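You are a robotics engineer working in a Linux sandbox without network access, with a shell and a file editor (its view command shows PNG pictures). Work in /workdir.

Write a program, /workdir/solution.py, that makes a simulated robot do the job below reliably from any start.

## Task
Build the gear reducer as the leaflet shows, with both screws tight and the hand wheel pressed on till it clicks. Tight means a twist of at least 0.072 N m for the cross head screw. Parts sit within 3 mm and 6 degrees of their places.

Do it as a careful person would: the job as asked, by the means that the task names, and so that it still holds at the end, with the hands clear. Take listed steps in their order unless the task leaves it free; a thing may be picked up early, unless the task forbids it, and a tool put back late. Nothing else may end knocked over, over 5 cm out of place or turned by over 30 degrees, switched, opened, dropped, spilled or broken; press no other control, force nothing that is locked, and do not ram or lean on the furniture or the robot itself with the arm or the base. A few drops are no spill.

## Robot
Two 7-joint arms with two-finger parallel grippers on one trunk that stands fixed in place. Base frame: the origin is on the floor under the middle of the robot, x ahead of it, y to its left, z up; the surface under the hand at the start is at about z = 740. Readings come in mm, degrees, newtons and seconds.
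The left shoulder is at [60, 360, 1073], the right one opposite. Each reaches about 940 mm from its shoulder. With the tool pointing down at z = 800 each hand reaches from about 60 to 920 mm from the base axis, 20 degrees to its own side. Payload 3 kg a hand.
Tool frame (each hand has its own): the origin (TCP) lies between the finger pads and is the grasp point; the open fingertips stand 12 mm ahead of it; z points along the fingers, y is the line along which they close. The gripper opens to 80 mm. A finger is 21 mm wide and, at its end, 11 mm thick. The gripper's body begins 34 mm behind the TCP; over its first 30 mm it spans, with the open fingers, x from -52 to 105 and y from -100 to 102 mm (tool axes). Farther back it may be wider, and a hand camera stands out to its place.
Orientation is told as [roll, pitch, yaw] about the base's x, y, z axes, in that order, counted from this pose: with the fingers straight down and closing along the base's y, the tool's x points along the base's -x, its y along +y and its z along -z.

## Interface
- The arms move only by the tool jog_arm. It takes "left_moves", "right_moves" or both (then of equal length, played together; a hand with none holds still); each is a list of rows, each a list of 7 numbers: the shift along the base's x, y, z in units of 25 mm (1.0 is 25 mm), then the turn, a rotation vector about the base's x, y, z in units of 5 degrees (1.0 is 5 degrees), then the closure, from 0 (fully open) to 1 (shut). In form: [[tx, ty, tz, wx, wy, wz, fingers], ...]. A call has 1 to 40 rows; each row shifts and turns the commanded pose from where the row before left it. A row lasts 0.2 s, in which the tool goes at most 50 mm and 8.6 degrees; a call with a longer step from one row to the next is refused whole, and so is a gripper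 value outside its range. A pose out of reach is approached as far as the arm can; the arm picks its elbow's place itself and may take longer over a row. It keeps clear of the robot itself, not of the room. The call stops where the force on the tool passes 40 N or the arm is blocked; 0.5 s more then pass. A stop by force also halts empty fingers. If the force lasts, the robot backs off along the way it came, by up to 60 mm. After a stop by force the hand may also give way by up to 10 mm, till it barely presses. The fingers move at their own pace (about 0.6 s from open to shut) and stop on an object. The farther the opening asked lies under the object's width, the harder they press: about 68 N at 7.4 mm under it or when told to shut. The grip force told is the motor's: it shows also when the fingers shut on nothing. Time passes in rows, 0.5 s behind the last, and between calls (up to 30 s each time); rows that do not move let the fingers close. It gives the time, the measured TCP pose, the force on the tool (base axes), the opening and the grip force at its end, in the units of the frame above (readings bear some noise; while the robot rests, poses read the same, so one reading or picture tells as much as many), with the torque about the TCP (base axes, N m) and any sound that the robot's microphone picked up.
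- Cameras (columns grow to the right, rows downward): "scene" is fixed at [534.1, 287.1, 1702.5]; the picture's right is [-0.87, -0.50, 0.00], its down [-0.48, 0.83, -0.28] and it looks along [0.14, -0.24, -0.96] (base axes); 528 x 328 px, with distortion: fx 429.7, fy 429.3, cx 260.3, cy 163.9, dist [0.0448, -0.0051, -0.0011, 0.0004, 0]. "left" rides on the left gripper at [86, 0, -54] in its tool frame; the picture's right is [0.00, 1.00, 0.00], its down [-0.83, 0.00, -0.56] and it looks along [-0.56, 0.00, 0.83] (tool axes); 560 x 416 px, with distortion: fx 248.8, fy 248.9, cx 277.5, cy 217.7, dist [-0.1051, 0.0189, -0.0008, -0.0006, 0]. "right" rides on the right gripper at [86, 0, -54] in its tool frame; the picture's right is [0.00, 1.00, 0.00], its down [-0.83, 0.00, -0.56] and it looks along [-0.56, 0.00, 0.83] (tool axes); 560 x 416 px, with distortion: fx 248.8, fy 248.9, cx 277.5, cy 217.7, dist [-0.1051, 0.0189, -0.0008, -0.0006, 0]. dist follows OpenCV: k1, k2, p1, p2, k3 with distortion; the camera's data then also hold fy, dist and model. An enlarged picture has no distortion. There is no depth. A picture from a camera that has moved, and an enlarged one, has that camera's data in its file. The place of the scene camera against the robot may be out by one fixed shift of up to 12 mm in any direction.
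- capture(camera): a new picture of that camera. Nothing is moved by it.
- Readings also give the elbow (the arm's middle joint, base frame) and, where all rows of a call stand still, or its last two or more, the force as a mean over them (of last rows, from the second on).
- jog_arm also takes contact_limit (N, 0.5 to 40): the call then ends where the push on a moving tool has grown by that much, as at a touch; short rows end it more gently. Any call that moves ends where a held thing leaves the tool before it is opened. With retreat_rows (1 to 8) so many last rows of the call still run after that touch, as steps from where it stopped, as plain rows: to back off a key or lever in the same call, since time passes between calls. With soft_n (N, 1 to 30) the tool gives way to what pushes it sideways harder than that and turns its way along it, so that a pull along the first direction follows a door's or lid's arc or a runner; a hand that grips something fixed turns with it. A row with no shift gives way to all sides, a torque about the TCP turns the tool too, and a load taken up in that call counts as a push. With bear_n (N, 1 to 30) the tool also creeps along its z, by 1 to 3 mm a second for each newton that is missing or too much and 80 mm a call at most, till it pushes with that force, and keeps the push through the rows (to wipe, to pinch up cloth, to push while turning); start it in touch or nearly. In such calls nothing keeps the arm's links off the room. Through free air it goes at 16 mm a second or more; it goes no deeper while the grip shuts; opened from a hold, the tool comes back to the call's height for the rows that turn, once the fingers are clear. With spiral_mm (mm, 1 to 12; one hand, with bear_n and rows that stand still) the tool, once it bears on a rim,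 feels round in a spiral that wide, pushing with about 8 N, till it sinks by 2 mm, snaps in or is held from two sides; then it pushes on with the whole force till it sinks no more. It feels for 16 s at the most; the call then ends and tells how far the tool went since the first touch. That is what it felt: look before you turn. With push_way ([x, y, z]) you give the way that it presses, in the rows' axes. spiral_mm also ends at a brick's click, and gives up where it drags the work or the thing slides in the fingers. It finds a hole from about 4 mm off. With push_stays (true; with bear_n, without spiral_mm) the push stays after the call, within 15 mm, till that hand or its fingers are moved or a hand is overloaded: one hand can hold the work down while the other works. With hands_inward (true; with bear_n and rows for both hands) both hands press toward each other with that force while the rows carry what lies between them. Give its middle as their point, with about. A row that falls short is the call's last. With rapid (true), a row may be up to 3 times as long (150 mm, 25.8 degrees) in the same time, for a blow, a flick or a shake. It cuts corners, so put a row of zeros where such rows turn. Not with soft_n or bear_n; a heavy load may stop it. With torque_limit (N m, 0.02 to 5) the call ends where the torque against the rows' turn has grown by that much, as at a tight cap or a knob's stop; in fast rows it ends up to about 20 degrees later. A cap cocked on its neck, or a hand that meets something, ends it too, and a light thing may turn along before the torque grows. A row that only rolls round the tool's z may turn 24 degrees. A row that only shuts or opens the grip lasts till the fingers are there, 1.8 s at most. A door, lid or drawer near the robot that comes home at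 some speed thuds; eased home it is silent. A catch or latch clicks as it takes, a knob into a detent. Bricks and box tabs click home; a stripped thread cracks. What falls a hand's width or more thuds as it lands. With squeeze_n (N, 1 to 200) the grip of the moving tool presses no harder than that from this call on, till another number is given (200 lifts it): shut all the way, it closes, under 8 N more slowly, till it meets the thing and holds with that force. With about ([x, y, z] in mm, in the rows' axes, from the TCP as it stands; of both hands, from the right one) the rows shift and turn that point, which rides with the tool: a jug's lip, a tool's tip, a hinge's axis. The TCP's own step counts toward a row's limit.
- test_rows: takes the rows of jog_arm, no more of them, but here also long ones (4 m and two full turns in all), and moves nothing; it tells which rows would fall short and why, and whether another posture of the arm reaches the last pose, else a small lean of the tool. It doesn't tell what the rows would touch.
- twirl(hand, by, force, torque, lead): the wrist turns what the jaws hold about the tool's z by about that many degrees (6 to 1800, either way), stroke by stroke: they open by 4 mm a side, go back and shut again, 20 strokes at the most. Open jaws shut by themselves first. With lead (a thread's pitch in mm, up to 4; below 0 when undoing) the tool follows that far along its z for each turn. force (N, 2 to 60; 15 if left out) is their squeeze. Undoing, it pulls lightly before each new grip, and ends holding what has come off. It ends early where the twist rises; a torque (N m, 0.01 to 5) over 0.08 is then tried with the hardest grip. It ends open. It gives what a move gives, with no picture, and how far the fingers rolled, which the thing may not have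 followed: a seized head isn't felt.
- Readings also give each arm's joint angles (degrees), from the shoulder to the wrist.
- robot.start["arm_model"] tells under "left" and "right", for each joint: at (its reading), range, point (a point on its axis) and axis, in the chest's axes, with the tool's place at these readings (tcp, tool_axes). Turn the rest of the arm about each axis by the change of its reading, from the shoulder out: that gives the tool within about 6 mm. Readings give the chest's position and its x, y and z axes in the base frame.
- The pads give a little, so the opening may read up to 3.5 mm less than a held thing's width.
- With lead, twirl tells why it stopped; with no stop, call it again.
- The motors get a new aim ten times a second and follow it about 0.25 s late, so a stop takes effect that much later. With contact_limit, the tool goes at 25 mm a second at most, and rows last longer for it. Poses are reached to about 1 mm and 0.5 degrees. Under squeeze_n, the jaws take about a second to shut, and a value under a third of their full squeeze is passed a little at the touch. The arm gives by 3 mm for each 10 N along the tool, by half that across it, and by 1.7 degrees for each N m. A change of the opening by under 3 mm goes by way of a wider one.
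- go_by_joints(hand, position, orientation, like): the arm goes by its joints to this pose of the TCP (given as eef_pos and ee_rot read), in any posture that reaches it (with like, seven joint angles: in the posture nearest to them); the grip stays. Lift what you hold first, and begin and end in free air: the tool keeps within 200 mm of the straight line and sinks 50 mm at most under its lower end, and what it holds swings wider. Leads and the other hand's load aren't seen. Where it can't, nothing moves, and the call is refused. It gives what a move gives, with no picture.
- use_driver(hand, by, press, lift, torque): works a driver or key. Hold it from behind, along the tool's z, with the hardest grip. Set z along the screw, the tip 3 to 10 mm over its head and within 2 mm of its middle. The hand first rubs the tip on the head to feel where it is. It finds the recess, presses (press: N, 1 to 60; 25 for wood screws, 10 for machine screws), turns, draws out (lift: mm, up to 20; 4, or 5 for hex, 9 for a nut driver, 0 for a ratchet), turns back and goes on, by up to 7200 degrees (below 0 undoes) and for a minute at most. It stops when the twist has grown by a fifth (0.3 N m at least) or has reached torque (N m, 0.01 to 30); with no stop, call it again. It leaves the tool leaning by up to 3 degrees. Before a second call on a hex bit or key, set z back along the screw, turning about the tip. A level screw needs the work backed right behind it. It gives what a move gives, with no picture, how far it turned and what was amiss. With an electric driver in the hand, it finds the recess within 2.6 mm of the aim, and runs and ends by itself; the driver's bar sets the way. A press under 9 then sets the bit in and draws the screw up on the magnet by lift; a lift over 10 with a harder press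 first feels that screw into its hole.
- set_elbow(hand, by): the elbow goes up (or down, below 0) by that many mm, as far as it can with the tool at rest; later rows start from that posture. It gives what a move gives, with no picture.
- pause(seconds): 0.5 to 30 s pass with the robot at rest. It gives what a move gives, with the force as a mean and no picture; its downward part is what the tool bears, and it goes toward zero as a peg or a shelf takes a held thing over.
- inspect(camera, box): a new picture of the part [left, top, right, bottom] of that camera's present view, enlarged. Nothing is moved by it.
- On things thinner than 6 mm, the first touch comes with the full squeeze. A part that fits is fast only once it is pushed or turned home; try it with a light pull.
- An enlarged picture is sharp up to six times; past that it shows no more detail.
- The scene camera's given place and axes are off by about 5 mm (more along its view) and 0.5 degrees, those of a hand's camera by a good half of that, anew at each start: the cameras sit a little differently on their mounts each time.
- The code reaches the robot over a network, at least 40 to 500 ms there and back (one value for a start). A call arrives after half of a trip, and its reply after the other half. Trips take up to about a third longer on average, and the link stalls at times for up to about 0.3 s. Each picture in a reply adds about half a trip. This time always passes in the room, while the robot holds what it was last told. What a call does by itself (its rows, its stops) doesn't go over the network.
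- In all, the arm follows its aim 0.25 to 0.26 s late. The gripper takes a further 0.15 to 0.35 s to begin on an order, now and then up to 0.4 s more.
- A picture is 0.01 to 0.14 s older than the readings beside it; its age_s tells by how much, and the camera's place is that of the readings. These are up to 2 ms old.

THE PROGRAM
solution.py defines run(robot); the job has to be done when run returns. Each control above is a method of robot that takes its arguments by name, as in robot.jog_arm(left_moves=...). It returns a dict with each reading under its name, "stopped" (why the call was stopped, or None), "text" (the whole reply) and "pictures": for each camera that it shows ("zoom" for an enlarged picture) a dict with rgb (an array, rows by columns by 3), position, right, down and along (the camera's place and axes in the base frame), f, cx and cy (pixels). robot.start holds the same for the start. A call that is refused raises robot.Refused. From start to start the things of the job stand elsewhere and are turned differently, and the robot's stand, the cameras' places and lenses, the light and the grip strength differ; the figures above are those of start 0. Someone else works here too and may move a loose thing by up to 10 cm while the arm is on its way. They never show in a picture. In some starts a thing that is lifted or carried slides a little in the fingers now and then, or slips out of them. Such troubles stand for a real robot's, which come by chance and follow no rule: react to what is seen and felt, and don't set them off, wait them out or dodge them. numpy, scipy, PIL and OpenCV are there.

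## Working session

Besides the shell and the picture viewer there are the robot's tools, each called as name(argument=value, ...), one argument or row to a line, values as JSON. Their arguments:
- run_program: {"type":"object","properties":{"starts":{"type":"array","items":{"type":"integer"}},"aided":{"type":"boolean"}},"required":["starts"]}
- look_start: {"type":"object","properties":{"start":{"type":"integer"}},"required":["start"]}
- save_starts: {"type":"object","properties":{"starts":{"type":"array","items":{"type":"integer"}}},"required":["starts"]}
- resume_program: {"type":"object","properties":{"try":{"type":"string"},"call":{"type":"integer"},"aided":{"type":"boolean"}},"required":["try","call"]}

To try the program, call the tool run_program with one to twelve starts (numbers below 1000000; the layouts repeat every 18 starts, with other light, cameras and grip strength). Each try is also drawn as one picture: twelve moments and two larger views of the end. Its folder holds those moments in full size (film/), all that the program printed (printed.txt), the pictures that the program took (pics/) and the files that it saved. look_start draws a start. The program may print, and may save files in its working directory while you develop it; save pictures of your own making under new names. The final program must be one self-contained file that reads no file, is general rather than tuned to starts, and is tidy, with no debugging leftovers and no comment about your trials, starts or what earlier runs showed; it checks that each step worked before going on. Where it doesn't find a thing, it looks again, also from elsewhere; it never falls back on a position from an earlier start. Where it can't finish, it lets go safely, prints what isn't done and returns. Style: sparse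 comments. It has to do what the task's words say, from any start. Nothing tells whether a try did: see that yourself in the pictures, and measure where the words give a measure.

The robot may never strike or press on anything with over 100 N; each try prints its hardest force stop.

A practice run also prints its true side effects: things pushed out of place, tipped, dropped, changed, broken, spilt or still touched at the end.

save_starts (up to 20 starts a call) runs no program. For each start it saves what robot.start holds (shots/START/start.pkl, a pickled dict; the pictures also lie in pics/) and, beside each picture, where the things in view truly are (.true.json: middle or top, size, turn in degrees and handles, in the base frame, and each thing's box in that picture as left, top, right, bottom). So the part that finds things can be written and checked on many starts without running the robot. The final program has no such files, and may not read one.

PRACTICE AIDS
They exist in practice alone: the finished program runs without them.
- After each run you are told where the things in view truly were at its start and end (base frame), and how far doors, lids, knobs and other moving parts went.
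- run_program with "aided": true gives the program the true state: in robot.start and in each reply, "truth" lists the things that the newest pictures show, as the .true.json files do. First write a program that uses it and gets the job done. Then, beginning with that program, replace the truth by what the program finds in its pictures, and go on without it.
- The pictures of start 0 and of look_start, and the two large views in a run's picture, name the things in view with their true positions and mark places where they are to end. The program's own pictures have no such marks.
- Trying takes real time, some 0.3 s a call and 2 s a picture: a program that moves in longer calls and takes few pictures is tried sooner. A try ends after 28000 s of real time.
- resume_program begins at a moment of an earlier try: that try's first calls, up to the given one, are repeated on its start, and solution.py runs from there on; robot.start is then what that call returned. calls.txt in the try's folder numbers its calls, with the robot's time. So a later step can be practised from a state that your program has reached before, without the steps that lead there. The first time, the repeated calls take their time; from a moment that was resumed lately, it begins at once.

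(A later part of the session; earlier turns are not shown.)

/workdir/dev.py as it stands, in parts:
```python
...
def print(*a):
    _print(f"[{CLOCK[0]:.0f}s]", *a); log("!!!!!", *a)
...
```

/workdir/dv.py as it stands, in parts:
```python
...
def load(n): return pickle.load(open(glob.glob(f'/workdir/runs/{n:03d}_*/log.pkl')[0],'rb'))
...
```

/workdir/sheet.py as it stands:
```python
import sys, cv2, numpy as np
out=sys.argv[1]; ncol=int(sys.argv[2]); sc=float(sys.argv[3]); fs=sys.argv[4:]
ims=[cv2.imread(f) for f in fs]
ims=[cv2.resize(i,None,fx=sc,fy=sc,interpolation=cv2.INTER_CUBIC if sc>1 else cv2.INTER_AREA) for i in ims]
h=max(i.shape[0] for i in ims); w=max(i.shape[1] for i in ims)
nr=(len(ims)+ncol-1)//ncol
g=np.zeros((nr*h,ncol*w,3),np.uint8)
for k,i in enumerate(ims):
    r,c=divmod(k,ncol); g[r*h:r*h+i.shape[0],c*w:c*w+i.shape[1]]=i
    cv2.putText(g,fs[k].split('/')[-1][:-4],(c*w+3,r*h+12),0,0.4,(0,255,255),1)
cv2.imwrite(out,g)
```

```bash
cd /workdir; cat dev.py; cat strip.py; cat exp0.py; cat exp3.py
```

```text
# ---- dev hooks
import pickle, time, os
np.set_printoptions(precision=2, suppress=True, linewidth=200)
NOTES = []
def log(*a):
    with open("log.txt", "a") as f: f.write(" ".join(map(str, a)) + "\n")
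_print = print
def print(*a):
    _print(f"[{CLOCK[0]:.0f}s]", *a); log("!!!!!", *a)
CLOCK = [0.0]
def note(*args, view=None, items=(), scene=()):
    txt = " ".join(f"{a:.2f}" if isinstance(a, (float, np.floating)) else str(a) for a in args)
    tag = ""
    if args[0] == "pick": LAST[0] = args[1]
    if view is not None:
        tag = f"n{len(NOTES):03d}"
        NOTES.append(dict(txt=txt, rgb=view.rgb, f=view.f, centre=view.centre, pose=view.pose, poses=[p for _, p in items]))
        im = view.rgb.copy()
        for shape, pose in items:
            p, _ = outline(view, shape, pose, scene)
            for u, v in view.project(carry(pose, p)):
                cv2.circle(im, (int(round(u * 16)), int(round(v * 16))), 9, (255, 0, 255), -1, cv2.LINE_AA, 4)
        cv2.putText(im, txt[:60], (3, 405), 0, 0.45, (255, 255, 0), 1)
        cv2.imwrite(f"{tag}.jpg", im[:, :, ::-1])
    log(f"[{CLOCK[0]:.0f}s #{CALLS[0]}] {tag} {txt}")
EXAMS = []; STRAY = [None]; TABLECOL = {}; OVERS = []
_ov_init = Overview.__init__
def _ov(self, arm):
    _ov_init(self, arm); self.arm = dict(tool=arm.pose, opening=arm.opening)
    if hasattr(arm, "name"): TABLECOL[arm.name] = np.median(self.view.tone[self.bare & self.valid], 0)
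Overview.__init__ = _ov
def keep_examine(cell, kind, views, point, top, found, scene, hunches):
    tr = [t for t in TRUTH.get("now", []) if NAMES.get(t["name"]) is kind and norm(np.subtract(t["centre"], point)[:2]) < 70]
    EXAMS.append(dict(kind=kind.name, views=[dict(rgb=v.rgb, f=v.f, centre=v.centre, pose=v.pose) for v in views], point=point, top=top,
                      scene=[(p.kind.name, p.pose) for p in cell.parts if p.known and any(p.kind.shape is s and np.allclose(p.pose, q) for s, q in scene)],
                      found=found and found.pose, truth=tr, note=len(NOTES), hunches=hunches, stray=STRAY[0], table=TABLECOL.get(max(cell.arms, key=lambda a: a.pose[0, 3]).name)))
    for v in views:
        note("examine", len(EXAMS) - 1, kind.name, *([found.support, carry(found.pose, kind.middle), lean_of(found.pose)] if found else ["-", point]), view=v,
             items=[(kind.shape, found.pose)] if found else [], scene=scene)
    log("      truth", [(t["centre"], t["yaw"], t["tilt"]) for t in tr])
JOB = []; DROPS = {}; RNG = [None]
_job_init = Job.__init__
def _init(self, robot):
    _job_init(self, robot); JOB.append(self)
Job.__init__ = _init
def inject(f, k):
    """opens the fingers in mid carry"""
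    if not JOB or not DROPS or set(k) - {"left_moves", "right_moves"}: return None
    key = next(iter(k)); arm = JOB[0].cell.arms[key[0] == "r"]; rows = k[key]
    if arm.part is None or rows[0][6] != 1.0: return None
    i = JOB[0].cell.kit.index(arm.part)
    if i not in DROPS: return None
    moving = [n for n, r in enumerate(rows) if norm(r[:6]) > 0.01]
    if DROPS[i] >= len(moving):
        DROPS[i] -= len(moving); return None
    n = moving[DROPS.pop(i)]
    wide = 1 - (arm.grip.width + 5) / 80
    if n: f(**{key: rows[:n]})
    f(**{key: [[*(np.array(r[:6]) * 0.5).tolist(), wide] for r in rows[n:n + 2]]})
    r = f(**{key: [[0, 0, 0.3, 0, 0, 0, wide]] * 2 + [[0, 0, 0, 0, 0, 0, 1.0]] * 5})
    r["stopped"] = "injected: the held thing left the tool"
    return r
CALLS = [0]; LAST = [None]; SEEN = set()
TRUTH = {}
class Spy:
    def __init__(self, robot):
        self._r = robot; self.start = robot.start; self.Refused = robot.Refused
    def __getattr__(self, name):
        f = getattr(self._r, name)
        def call(**k):
            r = (inject(f, k) if name == 'jog_arm' else None) or f(**k); CALLS[0] += 1
            CLOCK[0] = r.get("time", CLOCK[0])
            if "truth" in r: TRUTH["now"] = r["truth"]
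            if name not in ("inspect", "capture"):
                extra = [l for l in r["text"].split("\n") if not ("so far" in l and (l in SEEN or SEEN.add(l))) and not l.startswith(("time", "left_", "right_", "chest", "left joints", "right joints"))]
                if extra: log(f"   <{name} #{CALLS[0]}>", " | ".join(extra)[:400])
                if r.get("stopped"):
                    h = "left" if "left_moves" in k or k.get("hand") == "left" else "right"
                    log("      at", r[h + "_eef_pos"], r[h + "_ee_rot"], "F", r[h + "_force"], "T", r[h + "_torque"], r[h + "_opening"])
                    if "left the tool" in r["stopped"]:
                        _print(f"[{CLOCK[0]:.0f}s] SLIP", LAST[0], r[h + "_eef_pos"])
            return r
        return call
def truth(name):
    return [(t["centre"], t["yaw"], t["tilt"]) for t in TRUTH.get("now", []) if t["name"] == name]
def dump():
    pickle.dump(NOTES, open("notes.pkl", "wb")); pickle.dump(EXAMS, open("exams.pkl", "wb")); pickle.dump(OVERS, open("overs.pkl", "wb"))
NAMES = {"reducer base": BASE, "flanged bush": BUSH, "input shaft": INPUT_SHAFT, "short shaft": SHORT_SHAFT, "pinion gear": PINION,
         "double gear": DOUBLE_GEAR, "gear spacer": SPACER, "output gear": OUTPUT_GEAR, "bearing bridge": BRIDGE, "hand wheel": WHEEL}
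NAMES["cross head screw"] = SCREW
def show_truth(cell, *names, last=None):
    for t in TRUTH.get("now", []):
        if t["name"] in names and (t["name"] == "reducer base" or norm(np.subtract(t["centre"], last.middle)[:2]) < 15):
            log("      truth", t["name"], t["centre"], "foot/top", t["foot_top_z"], "yaw", t["yaw"], "tilt", t["tilt"])
_run = run
def run(robot):
    try:
        _run(Spy(robot))
    finally:
        dump()
import ast, glob, sys
src = "".join(open(f).read() for f in sorted(glob.glob("src/[a-y]_*.py")))
tree = ast.parse(src); drop = set()
def is_dev(e):
    if isinstance(e, ast.IfExp): return is_dev(e.body)
    return isinstance(e, ast.Call) and isinstance(e.func, ast.Name) and e.func.id in ("note", "show_truth", "keep_examine")
for n in ast.walk(tree):
    if isinstance(n, ast.Expr) and is_dev(n.value): drop |= set(range(n.lineno, n.end_lineno + 1))
lines = [l for i, l in enumerate(src.split("\n"), 1) if i not in drop and not l.rstrip().endswith("# dev")]
out = "\n".join(lines)
open(sys.argv[1] if len(sys.argv) > 1 else "solution.py", "w").write(out)
tree = ast.parse(out)
for fn in ast.walk(tree):
    if isinstance(fn, ast.FunctionDef):
        st = {n.id for n in ast.walk(fn) if isinstance(n, ast.Name) and isinstance(n.ctx, ast.Store)} | {a.arg for a in fn.args.args}
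        ld = {n.id for n in ast.walk(fn) if isinstance(n, ast.Name) and isinstance(n.ctx, ast.Load)}
        un = st - ld - {"_", "self"}
        if un: print("unused in", fn.name, un)
names = [n.name for n in ast.walk(tree) if isinstance(n, (ast.FunctionDef, ast.ClassDef))] + [t.id for n in tree.body if isinstance(n, ast.Assign) for t in ast.walk(n) if isinstance(t, ast.Name) and isinstance(t.ctx, ast.Store)]
import re
for n in set(names):
    if len(re.findall(r"\b" + n + r"\b", out)) < 2 and not n.startswith("__") and n != "run": print("never used", n)
for i, l in enumerate(lines, 1):
    if len(l) > 120: print("long", i, len(l))
print(len(lines), "lines")

_run0 = _run
def _run(robot):
    seed = int(abs(robot.start["right_eef_pos"][0] * 1000 + robot.start["left_eef_pos"][1] * 37)) % 100003
    rng = np.random.default_rng(seed + SALT)
    for i in rng.choice(14, NDROPS, replace=False, p=np.array([1, .7, .7, 1, 1, 1, 1, 1, 1, 1, 1, 1, 1, 1]) / 13.4):
        DROPS[int(i)] = int(rng.integers(4, 40))
    print("drops", DROPS)
    _run0(robot)
SALT, NDROPS = 0, 5
```

View /workdir/start0/pics/000_scene.png

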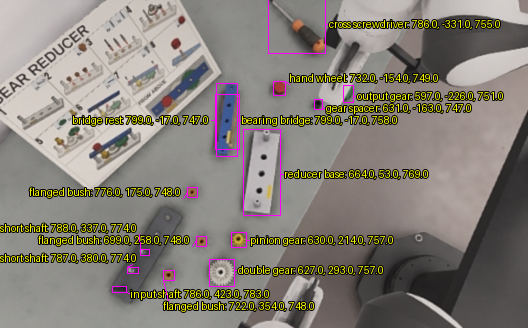

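```bash
cd /workdir; ls; ls runs | tail -30; python3 - <<'E'
import json
d=json.load(open('shots/0/pics/000_scene.true.json'))
for t in (d if isinstance(d,list) else d.get('things',d)): print(t['name'], t['centre'], t.get('size'), t['yaw'])
E
```

```text
__pycache__
build.sh
cache
dev.py
dv.py
ex.py
exp.py
exp0.py
exp1.py
exp2.py
exp3.py
exp4.py
exp5.py
exp_head.py
exp_tail.py
he.pkl
lg.sh
lib0.py
o0.txt
o1.txt
o30.txt
old_solution.py
oracle.pkl
oracle.py
ov.py
pics
runs
sheet.py
shots
solution.py
src
src_bak1
src_bak2
src_bak3
start0
strip.py
sv.py
t1.py
t10.py
t11.py
t12.py
t13.py
t14.py
t15.py
t16.py
t17.py
t18.py
t19.py
t2.py
t20.py
t21.py
t22.py
t23.py
t24.py
t25.py
t26.py
t27.py
t27a.py
t28.py
t29.py
t3.py
t30.py
t31.py
t32.py
t33.py
t34.py
t4.py
t5.py
t6.py
t7.py
t8.py
t9.py
tab.py
029_start7
029_start8
029_start9
030_start0
030_start1
030_start7
030_start9
031_start2
031_start3
031_start4
031_start5
032_start3
032_start4
032_start5
032_start6
033_start200
033_start201
033_start202
033_start203
033_start204
033_start205
033_start206
033_start207
033_start208
033_start209
033_start210
033_start211
034_start200
034_start203
034_start206
reducer base [664.0, 53.0, 769.0] [192.0, 60.0, 59.0] -68.0
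flanged bush [776.0, 175.0, 748.0] [20.0, 20.0, 17.0] -91.0
input shaft [786.0, 423.0, 783.0] [10.0, 12.0, 78.0] -89.0
flanged bush [699.0, 258.0, 748.0] [20.0, 20.0, 17.0] -72.0
short shaft [787.0, 380.0, 774.0] [10.0, 12.0, 60.0] -89.0
flanged bush [722.0, 354.0, 748.0] [20.0, 20.0, 17.0] -96.0
short shaft [788.0, 337.0, 774.0] [10.0, 12.0, 60.0] -89.0
pinion gear [630.0, 214.0, 757.0] [32.0, 31.0, 35.0] -68.0
double gear [627.0, 293.0, 757.0] [56.0, 56.0, 35.0] -77.0
gear spacer [631.0, -163.0, 747.0] [19.0, 19.0, 13.0] -53.0
output gear [597.0, -226.0, 751.0] [56.0, 56.0, 22.0] -82.0
bearing bridge [799.0, -17.0, 758.0] [180.0, 26.0, 8.0] -67.0
hand wheel [732.0, -154.0, 749.0] [30.0, 30.0, 18.0] -80.0
bridge rest [799.0, -17.0, 747.0] [134.0, 40.0, 14.0] -67.0
cross screwdriver [786.0, -331.0, 755.0] [204.0, 34.0, 31.0] -20.0
```

```bash
cd /workdir; ls pics | head -30; ls runs | head -20; ls runs/001*/ runs/001*/pics | head -60
```

```text
a.png
s.png
s1.png
s2.png
sheet0.png
sheet1.png
002_start1
003_start1
004_start1
005_start1
006_start1
007_start11
007_start2
008_start1
009_start0
010_start0
011_start0
012_start0
013_start0
014_start0
015_start0
016_start4
016_start9
017_start0
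018_start9
019_start9ls: cannot access 'runs/001*/': No such file or directory
ls: cannot access 'runs/001*/pics': No such file or directory
```

```bash
cd /workdir; ls runs/002_start1 runs/002_start1/pics | head -60; ls runs/033_start200 | grep -v '^n[0-9]' ; ls runs/033_start200/pics | head -20
```

```text
runs/002_start1:
calls.txt
film.png
printed.txt
solution.py
calls.txt
exams.pkl
film.png
log.txt
overs.pkl
printed.txt
solution.pyls: cannot access 'runs/002_start1/pics': No such file or directory
ls: cannot access 'runs/033_start200/pics': No such file or directory
```

```bash
cd /workdir; ls shots/0/pics start0/pics; cat runs/033_start200/printed.txt; python3 - <<'E'
import cv2
im=cv2.imread('shots/0/pics/000_scene.png')
c=im[0:220,0:230]
M=cv2.getRotationMatrix2D((115,110),-32,1)
c=cv2.resize(c,None,fx=4,fy=4,interpolation=cv2.INTER_CUBIC)
M=cv2.getRotationMatrix2D((460,440),-32,1)
cv2.imwrite('pics/leaf.png',cv2.warpAffine(c,M,(920,880)))
E
```

```text
shots/0/pics:
000_left.json
000_left.png
000_left.true.json
000_right.json
000_right.png
000_right.true.json
000_scene.json
000_scene.png
000_scene.true.json

start0/pics:
000_left.json
000_left.png
000_right.json
000_right.png
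000_scene.json
000_scene.png
[1974s] Trying again: the hand wheel is not where it was.
[2094s] The reducer is built.
```

View /workdir/pics/leaf.png

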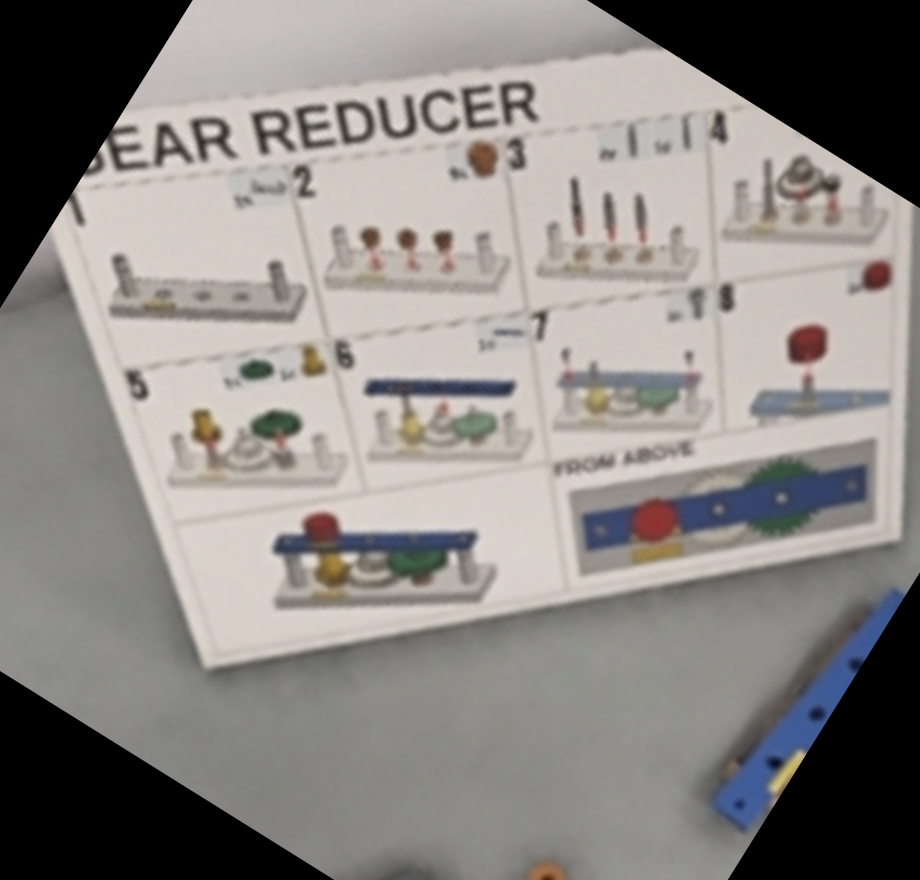

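```bash
cd /workdir; cat runs/034_start206/printed.txt; grep -n "screw" runs/034_start206/log.txt | cut -c1-220 | head -40; cat exp5.py; cat t13.py; df -h /workdir | tail -1; free -m
```

```text
[139s] Trying again: the screw does not sit in the fingers as it should.
[339s] Trying again: there is no way to take the screw.
[544s] Trying again: there is no way to take the screw.
[650s] Trying again: the screw is not where it was.
[712s] Trying again: the fingers have no proper hold of the screw.
[723s] Trying again: the fingers have no proper hold of the screw.
[734s] Trying again: the fingers have no proper hold of the screw.
[745s] Trying again: the fingers have no proper hold of the screw.
Traceback (most recent call last):
  File "solution.py", line 1927, in run
    _run(Spy(robot))
    ~~~~^^^^^^^^^^^^
  File "solution.py", line 1938, in _run
    job.persist(job.start_screw, first)
    ~~~~~~~~~~~^^^^^^^^^^^^^^^^^^^^^^^^
  File "solution.py", line 1521, in persist
    return action(*arguments)
  File "solution.py", line 1753, in start_screw
    if self.turn_screw(screw, 4)[1] > 2.4:
       ~~~~~~~~~~~~~~~^^^^^^^^^^
  File "solution.py", line 1785, in turn_screw
    raise Trouble("the fingers have no proper hold of the screw")
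<run_path>.Trouble: the fingers have no proper hold of the screw
28:[87s #48] n019 locate screw 0.87 [ 0.78 -1.9  -0.09 -0.13  0.09  0.01]
29:[89s #49]  pick screw left 74.51 [-0.13  0.09  0.  ] 36.15 [0.  0.  7.5] 14.00 0.16
31:[99s #55] n020 in hand screw 0.94 [ 1.16  0.08 -0.83 -0.04 -1.37  0.  ]
34:[106s #60] n022 in hand screw 0.86 [ 1.44 -0.05 -1.03  0.32  1.87  0.  ]
37:[109s #63] n024 lift screw 0.74 1.50 [-0.02  0.17  1.09 -0.79  0.3   0.13]
39:      truth cross head screw [647.0, 133.0, 806.0] foot/top [798.0, 814.0] yaw -141.0 tilt 0
40:[112s #65] n025 locate screw 0.91 [ 1.93 -3.26  0.74  0.02  0.03 -0.02]
41:[113s #66]  pick screw left 34.49 [0.02 0.03 0.  ] 29.86 [0.  0.  7.5] 14.00 0.03
43:[123s #72] n026 in hand screw 0.45 [ -2.32   0.05   0.62   0.3  -15.89  -0.01]
44:[123s #73] n027 in hand screw 0.47 [-2.26  0.05 -1.    0.18 -8.32 -0.04]
46:!!!!! Trying again: the screw does not sit in the fingers as it should.
47:[144s #80]  suspect screw 3.14 0.28 0.00 1.00 [616.1  249.71 742.25]
48:[144s #80]  suspect screw 3.23 3.08 0.00 1.00 [648.25 152.81 742.25]
49:[144s #80]  suspect screw 2.91 8.97 0.98 1.00 [646.84 119.82 742.25]
50:[144s #80]  suspect screw 1.64 0.20 1.00 1.00 [666.25 395.08 742.25]
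51:[144s #80]  suspect screw 3.54 0.28 0.00 1.00 [689.34  89.01 742.25]
52:[148s #84]  made out screw [(2, 0.6, 635, 23), (0, 0.57, 635, 23), (1, 0.55, 665, 16), (11, 0.46, 525, 169)]
53:[148s #84] n028 examine 0 screw - [666.25 395.08 755.  ]
54:[148s #84] n029 examine 0 screw - [666.25 395.08 755.  ]
56:[160s #86]  suspect screw 2.80 8.04 0.99 1.00 [649.22 116.43 742.25]
57:[160s #86]  suspect screw 3.01 2.47 0.00 1.00 [646.72 153.01 742.25]
58:[160s #86]  suspect screw 1.80 0.17 1.00 1.00 [664.41 393.12 742.25]
59:[160s #86]  suspect screw 3.07 0.09 1.00 1.00 [670.2  140.41 742.25]
60:[160s #86]  suspect screw 3.36 0.42 0.00 1.00 [957.23 131.9  742.25]
61:[160s #86]  suspect screw 3.74 0.45 0.00 1.00 [972.78 -89.4  742.25]
62:[166s #90]  made out screw [(9, 0.59, 260, 76), (3, 0.52, 263, 75), (0, 0.49, 309, 76), (2, 0.46, 292, 172)]
63:[166s #90] n030 examine 1 screw - [647.54 134.64 755.  ]
64:[166s #90] n031 examine 1 screw - [647.54 134.64 755.  ]
66:[186s #94]  made out screw [(11, 0.41, 148, 169), (7, 0.37, 628, 99), (1, 0.36, 542, 131), (4, 0.36, 372, 40)]
67:[186s #94] n032 examine 2 screw - [645.79  80.67 755.  ]
68:[186s #94] n033 examine 2 screw - [645.79  80.67 755.  ]
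70:[206s #98]  made out screw [(9, 0.46, 626, 53), (12, 0.45, 567, 21), (13, 0.45, 385, 156), (10, 0.43, 347, 76)]
71:[206s #98] n034 examine 3 screw - [644.05  26.7  755.  ]
72:[206s #98] n035 examine 3 screw - [644.05  26.7  755.  ]
74:[226s #102]  made out screw [(10, 0.56, 416, 93), (7, 0.47, 522, 74), (2, 0.35, 694, 87), (15, 0.33, 551, 119)]
75:[226s #102] n036 examine 4 screw - [642.31 -27.28 755.  ]
76:[226s #102] n037 examine 4 screw - [642.31 -27.28 755.  ]
78:[246s #104]  suspect screw 3.13 0.29 0.00 1.00 [616.05 244.6  742.25]
79:[246s #104]  suspect screw 2.65 1.73 0.00 1.00 [647.66 153.7  742.25]
80:[246s #104]  suspect screw 1.07 1.10 0.95 1.00 [630.43  39.76 742.25]
def _run(robot):
    import resource
    job = Job(robot); cell = job.cell; base = cell.base
    log({k: v for k, v in os.environ.items() if "THREAD" in k}, cv2.getNumThreads())
    job.persist(job.prepare)
    bridge = cell.every(BRIDGE)[0]; first, second = cell.every(SCREW)
    for p in (bridge, first, second): job.persist(job.build_in, p)
    job.persist(job.start_screw, first)
    job.persist(job.tighten, second)
    screw = second
    arm = max(cell.arms, key=lambda arm: min(arm.spare_reach(frame(screw.middle, DOWNWARD)), 60) + arm.pose[0, 3] / 100)
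    heading = arm.bearing(screw.pose) - 45 * arm.side + STROKE / 2
    def yaw():
        robot.capture(camera=arm.name)
        t = [t for t in TRUTH.get("now", []) if t["name"] == "cross head screw" and norm(np.subtract(t["centre"], screw.middle)[:2]) < 15]
        b = truth("reducer base")
        return (t[0]["yaw"], t[0]["centre"][2], b and b[0][1]) if t else None
    for squeeze, limits in ((20, (.04, .06, .08, .1, .12)), (35, (.08, .1, .12, .14, .17)), (50, (.1, .13, .16, .2, .24)), (200, (.1, .13, .16, .2, .25)), (200, (.2, .25, .3, .4, .5))):
        arm.closure = 1 - 15 / 80
        cell.travel(arm, frame(screw.middle + 46 * UP, tool_turn(heading)))
        job.eyes.sight(arm, carry(screw.local, 12 * UP), [screw])
        out = [f"before {yaw()}"]
        arm.go(frame(screw.middle + 24 * UP, tool_turn(heading)), pace=10)
        arm.touch(14, 3, 2); arm.move(raised(arm.pose, 1.8)); arm.shut(squeeze); arm.move(raised(arm.pose, -0.5))
        out.append(f"grip {arm.reading('grasp_force')} {arm.opening}")
        for limit in limits:
            h = tool_heading(arm.pose)
            arm.swivel(-45, 3, torque_limit=limit)
            st = arm.reply["stopped"] or ""
            out.append(f"\n    {limit}: {wrap(h - tool_heading(arm.pose)):.0f}{'*' if 'torque' in st else st[:30]} T {arm.reading('torque')[2]} o {arm.opening} {yaw()} {arm.heard}")
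        arm.open_to(15); arm.move(raised(arm.pose, 6), raised(arm.pose, 35), pace=15)
        print(squeeze, *out, f"\n    after {yaw()}")
    print("rss", resource.getrusage(0).ru_maxrss / 1024)
    job.finish()
from sv import *
import solution as M
from solution import *
import time
class FA:
    loaded=False; part=None
    def __init__(s,vd): s.v=mkview(M,vd); s.pose=vd['tool']; s.opening=vd['opening']
    def look(s,*a): return s.v
class R: start=pickle.load(open('/workdir/shots/0/start.pkl','rb')); Refused=KeyError
def setup(d,ks=None):
    job=Job(R); c=job.cell
    for t in d['truth']:
        K=NAMES.get(t['name']); P=frame([*t['centre'][:2],t['foot_top_z'][0]],t['yaw'])
        if K is INPUT_SHAFT: c.holder.local=P@frame([86,0,-4])
        if K is BRIDGE: c.parts.append(Part(REST,raised(P,-14)))
        for p in c.every(K):
            if p.local is None: p.local=P; break
    for k in range(len(d['views'])): job.eyes.chart(Overview(FA(d['views'][k])))
    return job
def rp(hold): return Rotation.from_matrix(hold[:3,:3]@DOWNWARD).as_euler("xyz",degrees=True)[:2].round()
def fake(job,out,loud=12):
    c=job.cell
    def pick(part,rough=False,arms=None):
        cost,arm,hold,grip=c.plan(part,rough,arms)
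        if arm is None: raise Trouble(part.kind.name+' NONE')
        if cost>loud or rough: out.append(f'{"SHIFT " if rough else ""}{part.kind.name} {cost:.0f}{arm.name[0]} rp{rp(hold)} pad{carry(inv(hold),grip.point)[[0,2]].round(1)} sp{arm.spare_reach(part.pose@hold):.0f}')
        arm.pose=part.pose@hold; part.forget(); arm.part,arm.hold,arm.grip=part,hold,grip
        return arm
    def travel(arm,goal): arm.pose=goal
    def lower(arm):
        p=arm.part; g=raised(arm.pose,-8)@inv(arm.hold); t=lean_of(g); rest=p.kind.rests[np.abs(p.kind.rests-t).argmin()]
        out.append(f'->{g[:2,3].round()} t{t:.0f}')
        if rest==80 and p.kind is BUSH: rest=90
        ax=np.cross(UP,g[:3,2]); g[:3,:3]=rot(ax/max(norm(ax),1e-9)*(rest-t))@g[:3,:3]
        p.local=settled(p.kind,raised(g,-30)); p.handy=True; arm.part=None
    def build_in(part):
        arm=job.fetch(part); arm.part=None
        part.host,part.local=c.base,part.seat.local
    job.pick=pick; job.lower=lower; c.travel=travel; job.eyes.in_hand=lambda a:True
    job.build_in=build_in; job.turn_screw=lambda s,n:(True,0); job.prepare=lambda:0
def dry(job):
    out=[]; fake(job,out)
    try:
        for n,st,*a in job.steps(): st(*a)
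    except Trouble as t: out.append('!!!! '+str(t))
    return out
if __name__=='__main__':
  M.note=lambda *a,**k:0
  for n,(s,d) in enumerate(all_surveys(M)):
    if n%2!=int(sys.argv[1]): continue
    job=setup(d); t0=time.time()
    out=dry(job)
    M._print(s,s%18,f'{time.time()-t0:.0f}s','; '.join(out),flush=True)
/dev/vda        252G  2.9G   79G   4% /
               total        used        free      shared  buff/cache   available
Mem:            3987         335        3666          13         212        3651
Swap:              0           0           0
```

```bash
cd /workdir; python3 sheet.py pics/a.png 3 0.7 runs/034_start206/n025.jpg runs/034_start206/n026.jpg runs/034_start206/n027.jpg runs/034_start206/n028.jpg runs/034_start206/n029.jpg runs/034_start206/n030.jpg; cat ex.py; cat t29.py; cat t30.py; cat ov.py; cat oracle.py
```

```text
from sv import *
import solution as M
from solution import *
import time
M.note=lambda *a,**k:0
KINDS={k.name:k for k in vars(M).values() if isinstance(k,Kind)}
def exams(pat='runs/03[2-9]*'):
    for f in sorted(glob.glob(pat+'/exams.pkl')):
        for i,e in enumerate(pickle.load(open(f,'rb'))):
            e['id']=f"{f.split('/')[1].replace('_start','s')[1:]}e{i}"; e['K']=KINDS[e['kind']]
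            e['V']=[mkview(M,v) for v in e['views']]; e['S']=[(KINDS[k].shape,p) for k,p in e['scene']]
            yield e
def draw(e,pose,txt='',scale=0.6):
    ims=[]
    for v in e['V']:
        im=v.rgb.copy()
        if pose is not None:
            p,_=outline(v,e['K'].shape,pose,e['S'])
            for u,w in v.project(carry(pose,p)): cv2.circle(im,(int(u*16),int(w*16)),12,(255,0,255),-1,cv2.LINE_AA,4)
        ims.append(im)
    im=cv2.resize(np.hstack(ims),None,fx=scale,fy=scale,interpolation=cv2.INTER_AREA)
    cv2.putText(im,e['id']+' '+txt,(3,14),0,0.45,(255,255,0),1); return im
if __name__=='__main__':
    ims=[draw(e,e['found'],e['kind'],0.66) for e in exams() if e['id'] in sys.argv[1:]]
    save('a.png',grid(ims,2))
from ex import *
import os
from t27a import O
LOG=[]; M.note=lambda *a,**k:LOG.append(a)
only=sys.argv[2:]
for n,e in enumerate(exams()):
    if not e.get('stray') or e['id'] in('32s6e10','32s6e11','32s6e12','32s6e13'): continue
    if (only and not any(o==e['id'] or o==e['kind'] for o in only)) or (int(sys.argv[1])<2 and n%2!=int(sys.argv[1])): continue
    K,views,scene,point,top=e['K'],e['V'],e['S'],e['point'],e['top']; t0=time.time(); LOG.clear()
    cf=f'cache/g{e["id"]}.pkl'
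    if os.path.exists(cf): G=pickle.load(open(cf,'rb'))
    else:
        G=[search(view, K.sketch, e['hunches'], 2, scene)[0][1] for view in views if e['hunches']]+guess_poses(K,views,point,top,scene); pickle.dump(G,open(cf,'wb'))
    t1=time.time(); f=make_out(K,views,G,scene); c=np.array(e['stray']['centre'])
    ok=f and norm(carry(f.pose,K.middle)-c)<5 and abs(lean_of(f.pose)-e['stray']['tilt'])<10
    M._print(e['id'],'ok ' if ok else 'BAD',K.name,e['stray']['tilt'],f and ((carry(f.pose,K.middle)-c).round(1).tolist(),round(lean_of(f.pose))),*[l[-1] for l in LOG],f'{t1-t0:.0f}+{time.time()-t1:.0f}s',flush=True)
# negatives: look for a kind that isn't there
from ex import *
import os
O=pickle.load(open('oracle.pkl','rb'))
LOG=[]; M.note=lambda *a,**k:LOG.append(a)
ks=[BUSH,SPACER,SCREW,SHORT_SHAFT,INPUT_SHAFT,WHEEL,PINION,OUTPUT_GEAR]
for n,e in enumerate(exams()):
    if e['id'] not in O or e['id'] in('32s6e10','32s6e11','32s6e12','32s6e13'): continue
    for K in (ks[n%8],ks[(n+3)%8]):
        views,scene,point,top=e['V'],e['S']+[(e['K'].shape,O[e['id']])],e['point'],e['top']; t0=time.time(); LOG.clear()
        cf=f'cache/n{e["id"]}{K.name}.pkl'
        if os.path.exists(cf): G=pickle.load(open(cf,'rb'))
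        else:
            G=guess_poses(K,views,point,top,scene); pickle.dump(G,open(cf,'wb'))
        t1=time.time(); f=make_out(K,views,G,scene)
        M._print(e['id'],'FALSE' if f else 'none ',K.name,'beside',e['kind'],f and (carry(f.pose,K.middle).round(1).tolist(),round(lean_of(f.pose))),*[l[-1] for l in LOG],f'{t1-t0:.0f}+{time.time()-t1:.0f}s',flush=True)
from ex import *
class FakeRobot: pass
def overs(pat='runs/03[2-9]*'):
    for f in sorted(glob.glob(pat+'/overs.pkl')):
        for i,o in enumerate(pickle.load(open(f,'rb'))):
            o['id']=f"{f.split('/')[1].replace('_start','s')[1:]}o{i}"
            if o['truth'] is None: continue
            yield o
def rebuild(o):
    class A: pass
    a=A(); v=mkview(M,o); a.look=lambda:v; a.pose=o['tool']; a.opening=o['opening']; a.loaded=False
    over=Overview(a)
    cell=Cell.__new__(Cell); cell.parts=[Part(KINDS[k],l) for k,l,h in o['parts']]
    for p,(k,l,h) in zip(cell.parts,o['parts']): p.host=None if h is None else cell.parts[h]
    cell.base=cell.parts[0]; cell.holder=cell.parts[1]; cell.floor_plan=o['floor'].astype(int); cell.clutter=np.zeros((0,3))
    part=cell.parts[o['part']]; part.last_seen=o['last']
    return over,cell,part
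if __name__=='__main__':
    ims=[]
    for o in overs():
        over,cell,part=rebuild(o); c=np.array(o['truth']['centre']); pts=over.suspects(cell,part)
        d=[round(norm((p-c)[:2])) for p in pts]; px=over.view.project(c)
        M._print(o['id'],part.kind.name,c,o['truth']['tilt'],'from last',round(norm((c-o['last'][:3,3])[:2])),'inview',over.view.shows(px) and over.valid[int(px[1]),int(px[0])],d)
        if o['id'] in sys.argv[1:]:
            im=over.view.rgb.copy(); cv2.circle(im,tuple(px.astype(int).tolist()),22,(255,0,255),1); cv2.putText(im,o['id'],(3,14),0,0.5,(255,255,0),1); ims.append(im)
    if ims: save('a.png',grid(ims,3))
from ex import *
import os
def oracle(e):
    K,t=e['K'],e['stray']; c=np.array(t['centre']); V=e['V']
    best=[]
    az=range(0,360,10) if t['tilt'] not in (0,180) or K is BRIDGE else [0]
    poses=[frame(c,rot([0,0,a])@rot([0,t['tilt'],0]))@frame(turn=s)@frame(-K.middle) for a in az for s in (range(0,360,10) if K is BRIDGE and t['tilt'] not in (0,180) else [0])]
    if K is BRIDGE: poses+=[frame(c,rot([0,0,t['yaw']+d])@rot([t['tilt'],0,0]))@frame(-K.middle) for d in (0,)]
    for v in V:
      for sc,p in search(v,K.sketch,poses,5,e['S'],grain=0.7*K.grain,level=False)[:3]:
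        p=search(v,K.shape,[p@frame(turn=s) for s in K.turns],1.5,e['S'])[0][1]
        f=fit(V,K.shape,p,[2,2,2,4,4,4],e['S'],2,K.middle)
        fs=[fit([w],K.shape,f.pose,[3,3,3,2,2,2],e['S'],1.5,K.middle) for w in V]
        best.append((np.mean([x.support for x in fs])-norm(carry(f.pose,K.middle)-c)/100,f,fs))
    return max(best,key=lambda b:b[0])
if __name__=='__main__':
    O=pickle.load(open('oracle.pkl','rb')) if os.path.exists('oracle.pkl') else {}
    for e in exams():
        if e['id'] in O or not e.get('stray'): continue
        s,f,fs=oracle(e); K=e['K']; c=np.array(e['stray']['centre'])
        O[e['id']]=f.pose
        M._print(e['id'],K.name,e['stray']['tilt'],round(lean_of(f.pose)),f'joint {f.support:.2f}',(carry(f.pose,K.middle)-c).round(1),'mono',[round(float(x.support),2) for x in fs],[round(float((carry(x.pose,K.middle)-c)[2]),1) for x in fs],flush=True)
    pickle.dump(O,open('oracle.pkl','wb'))
```

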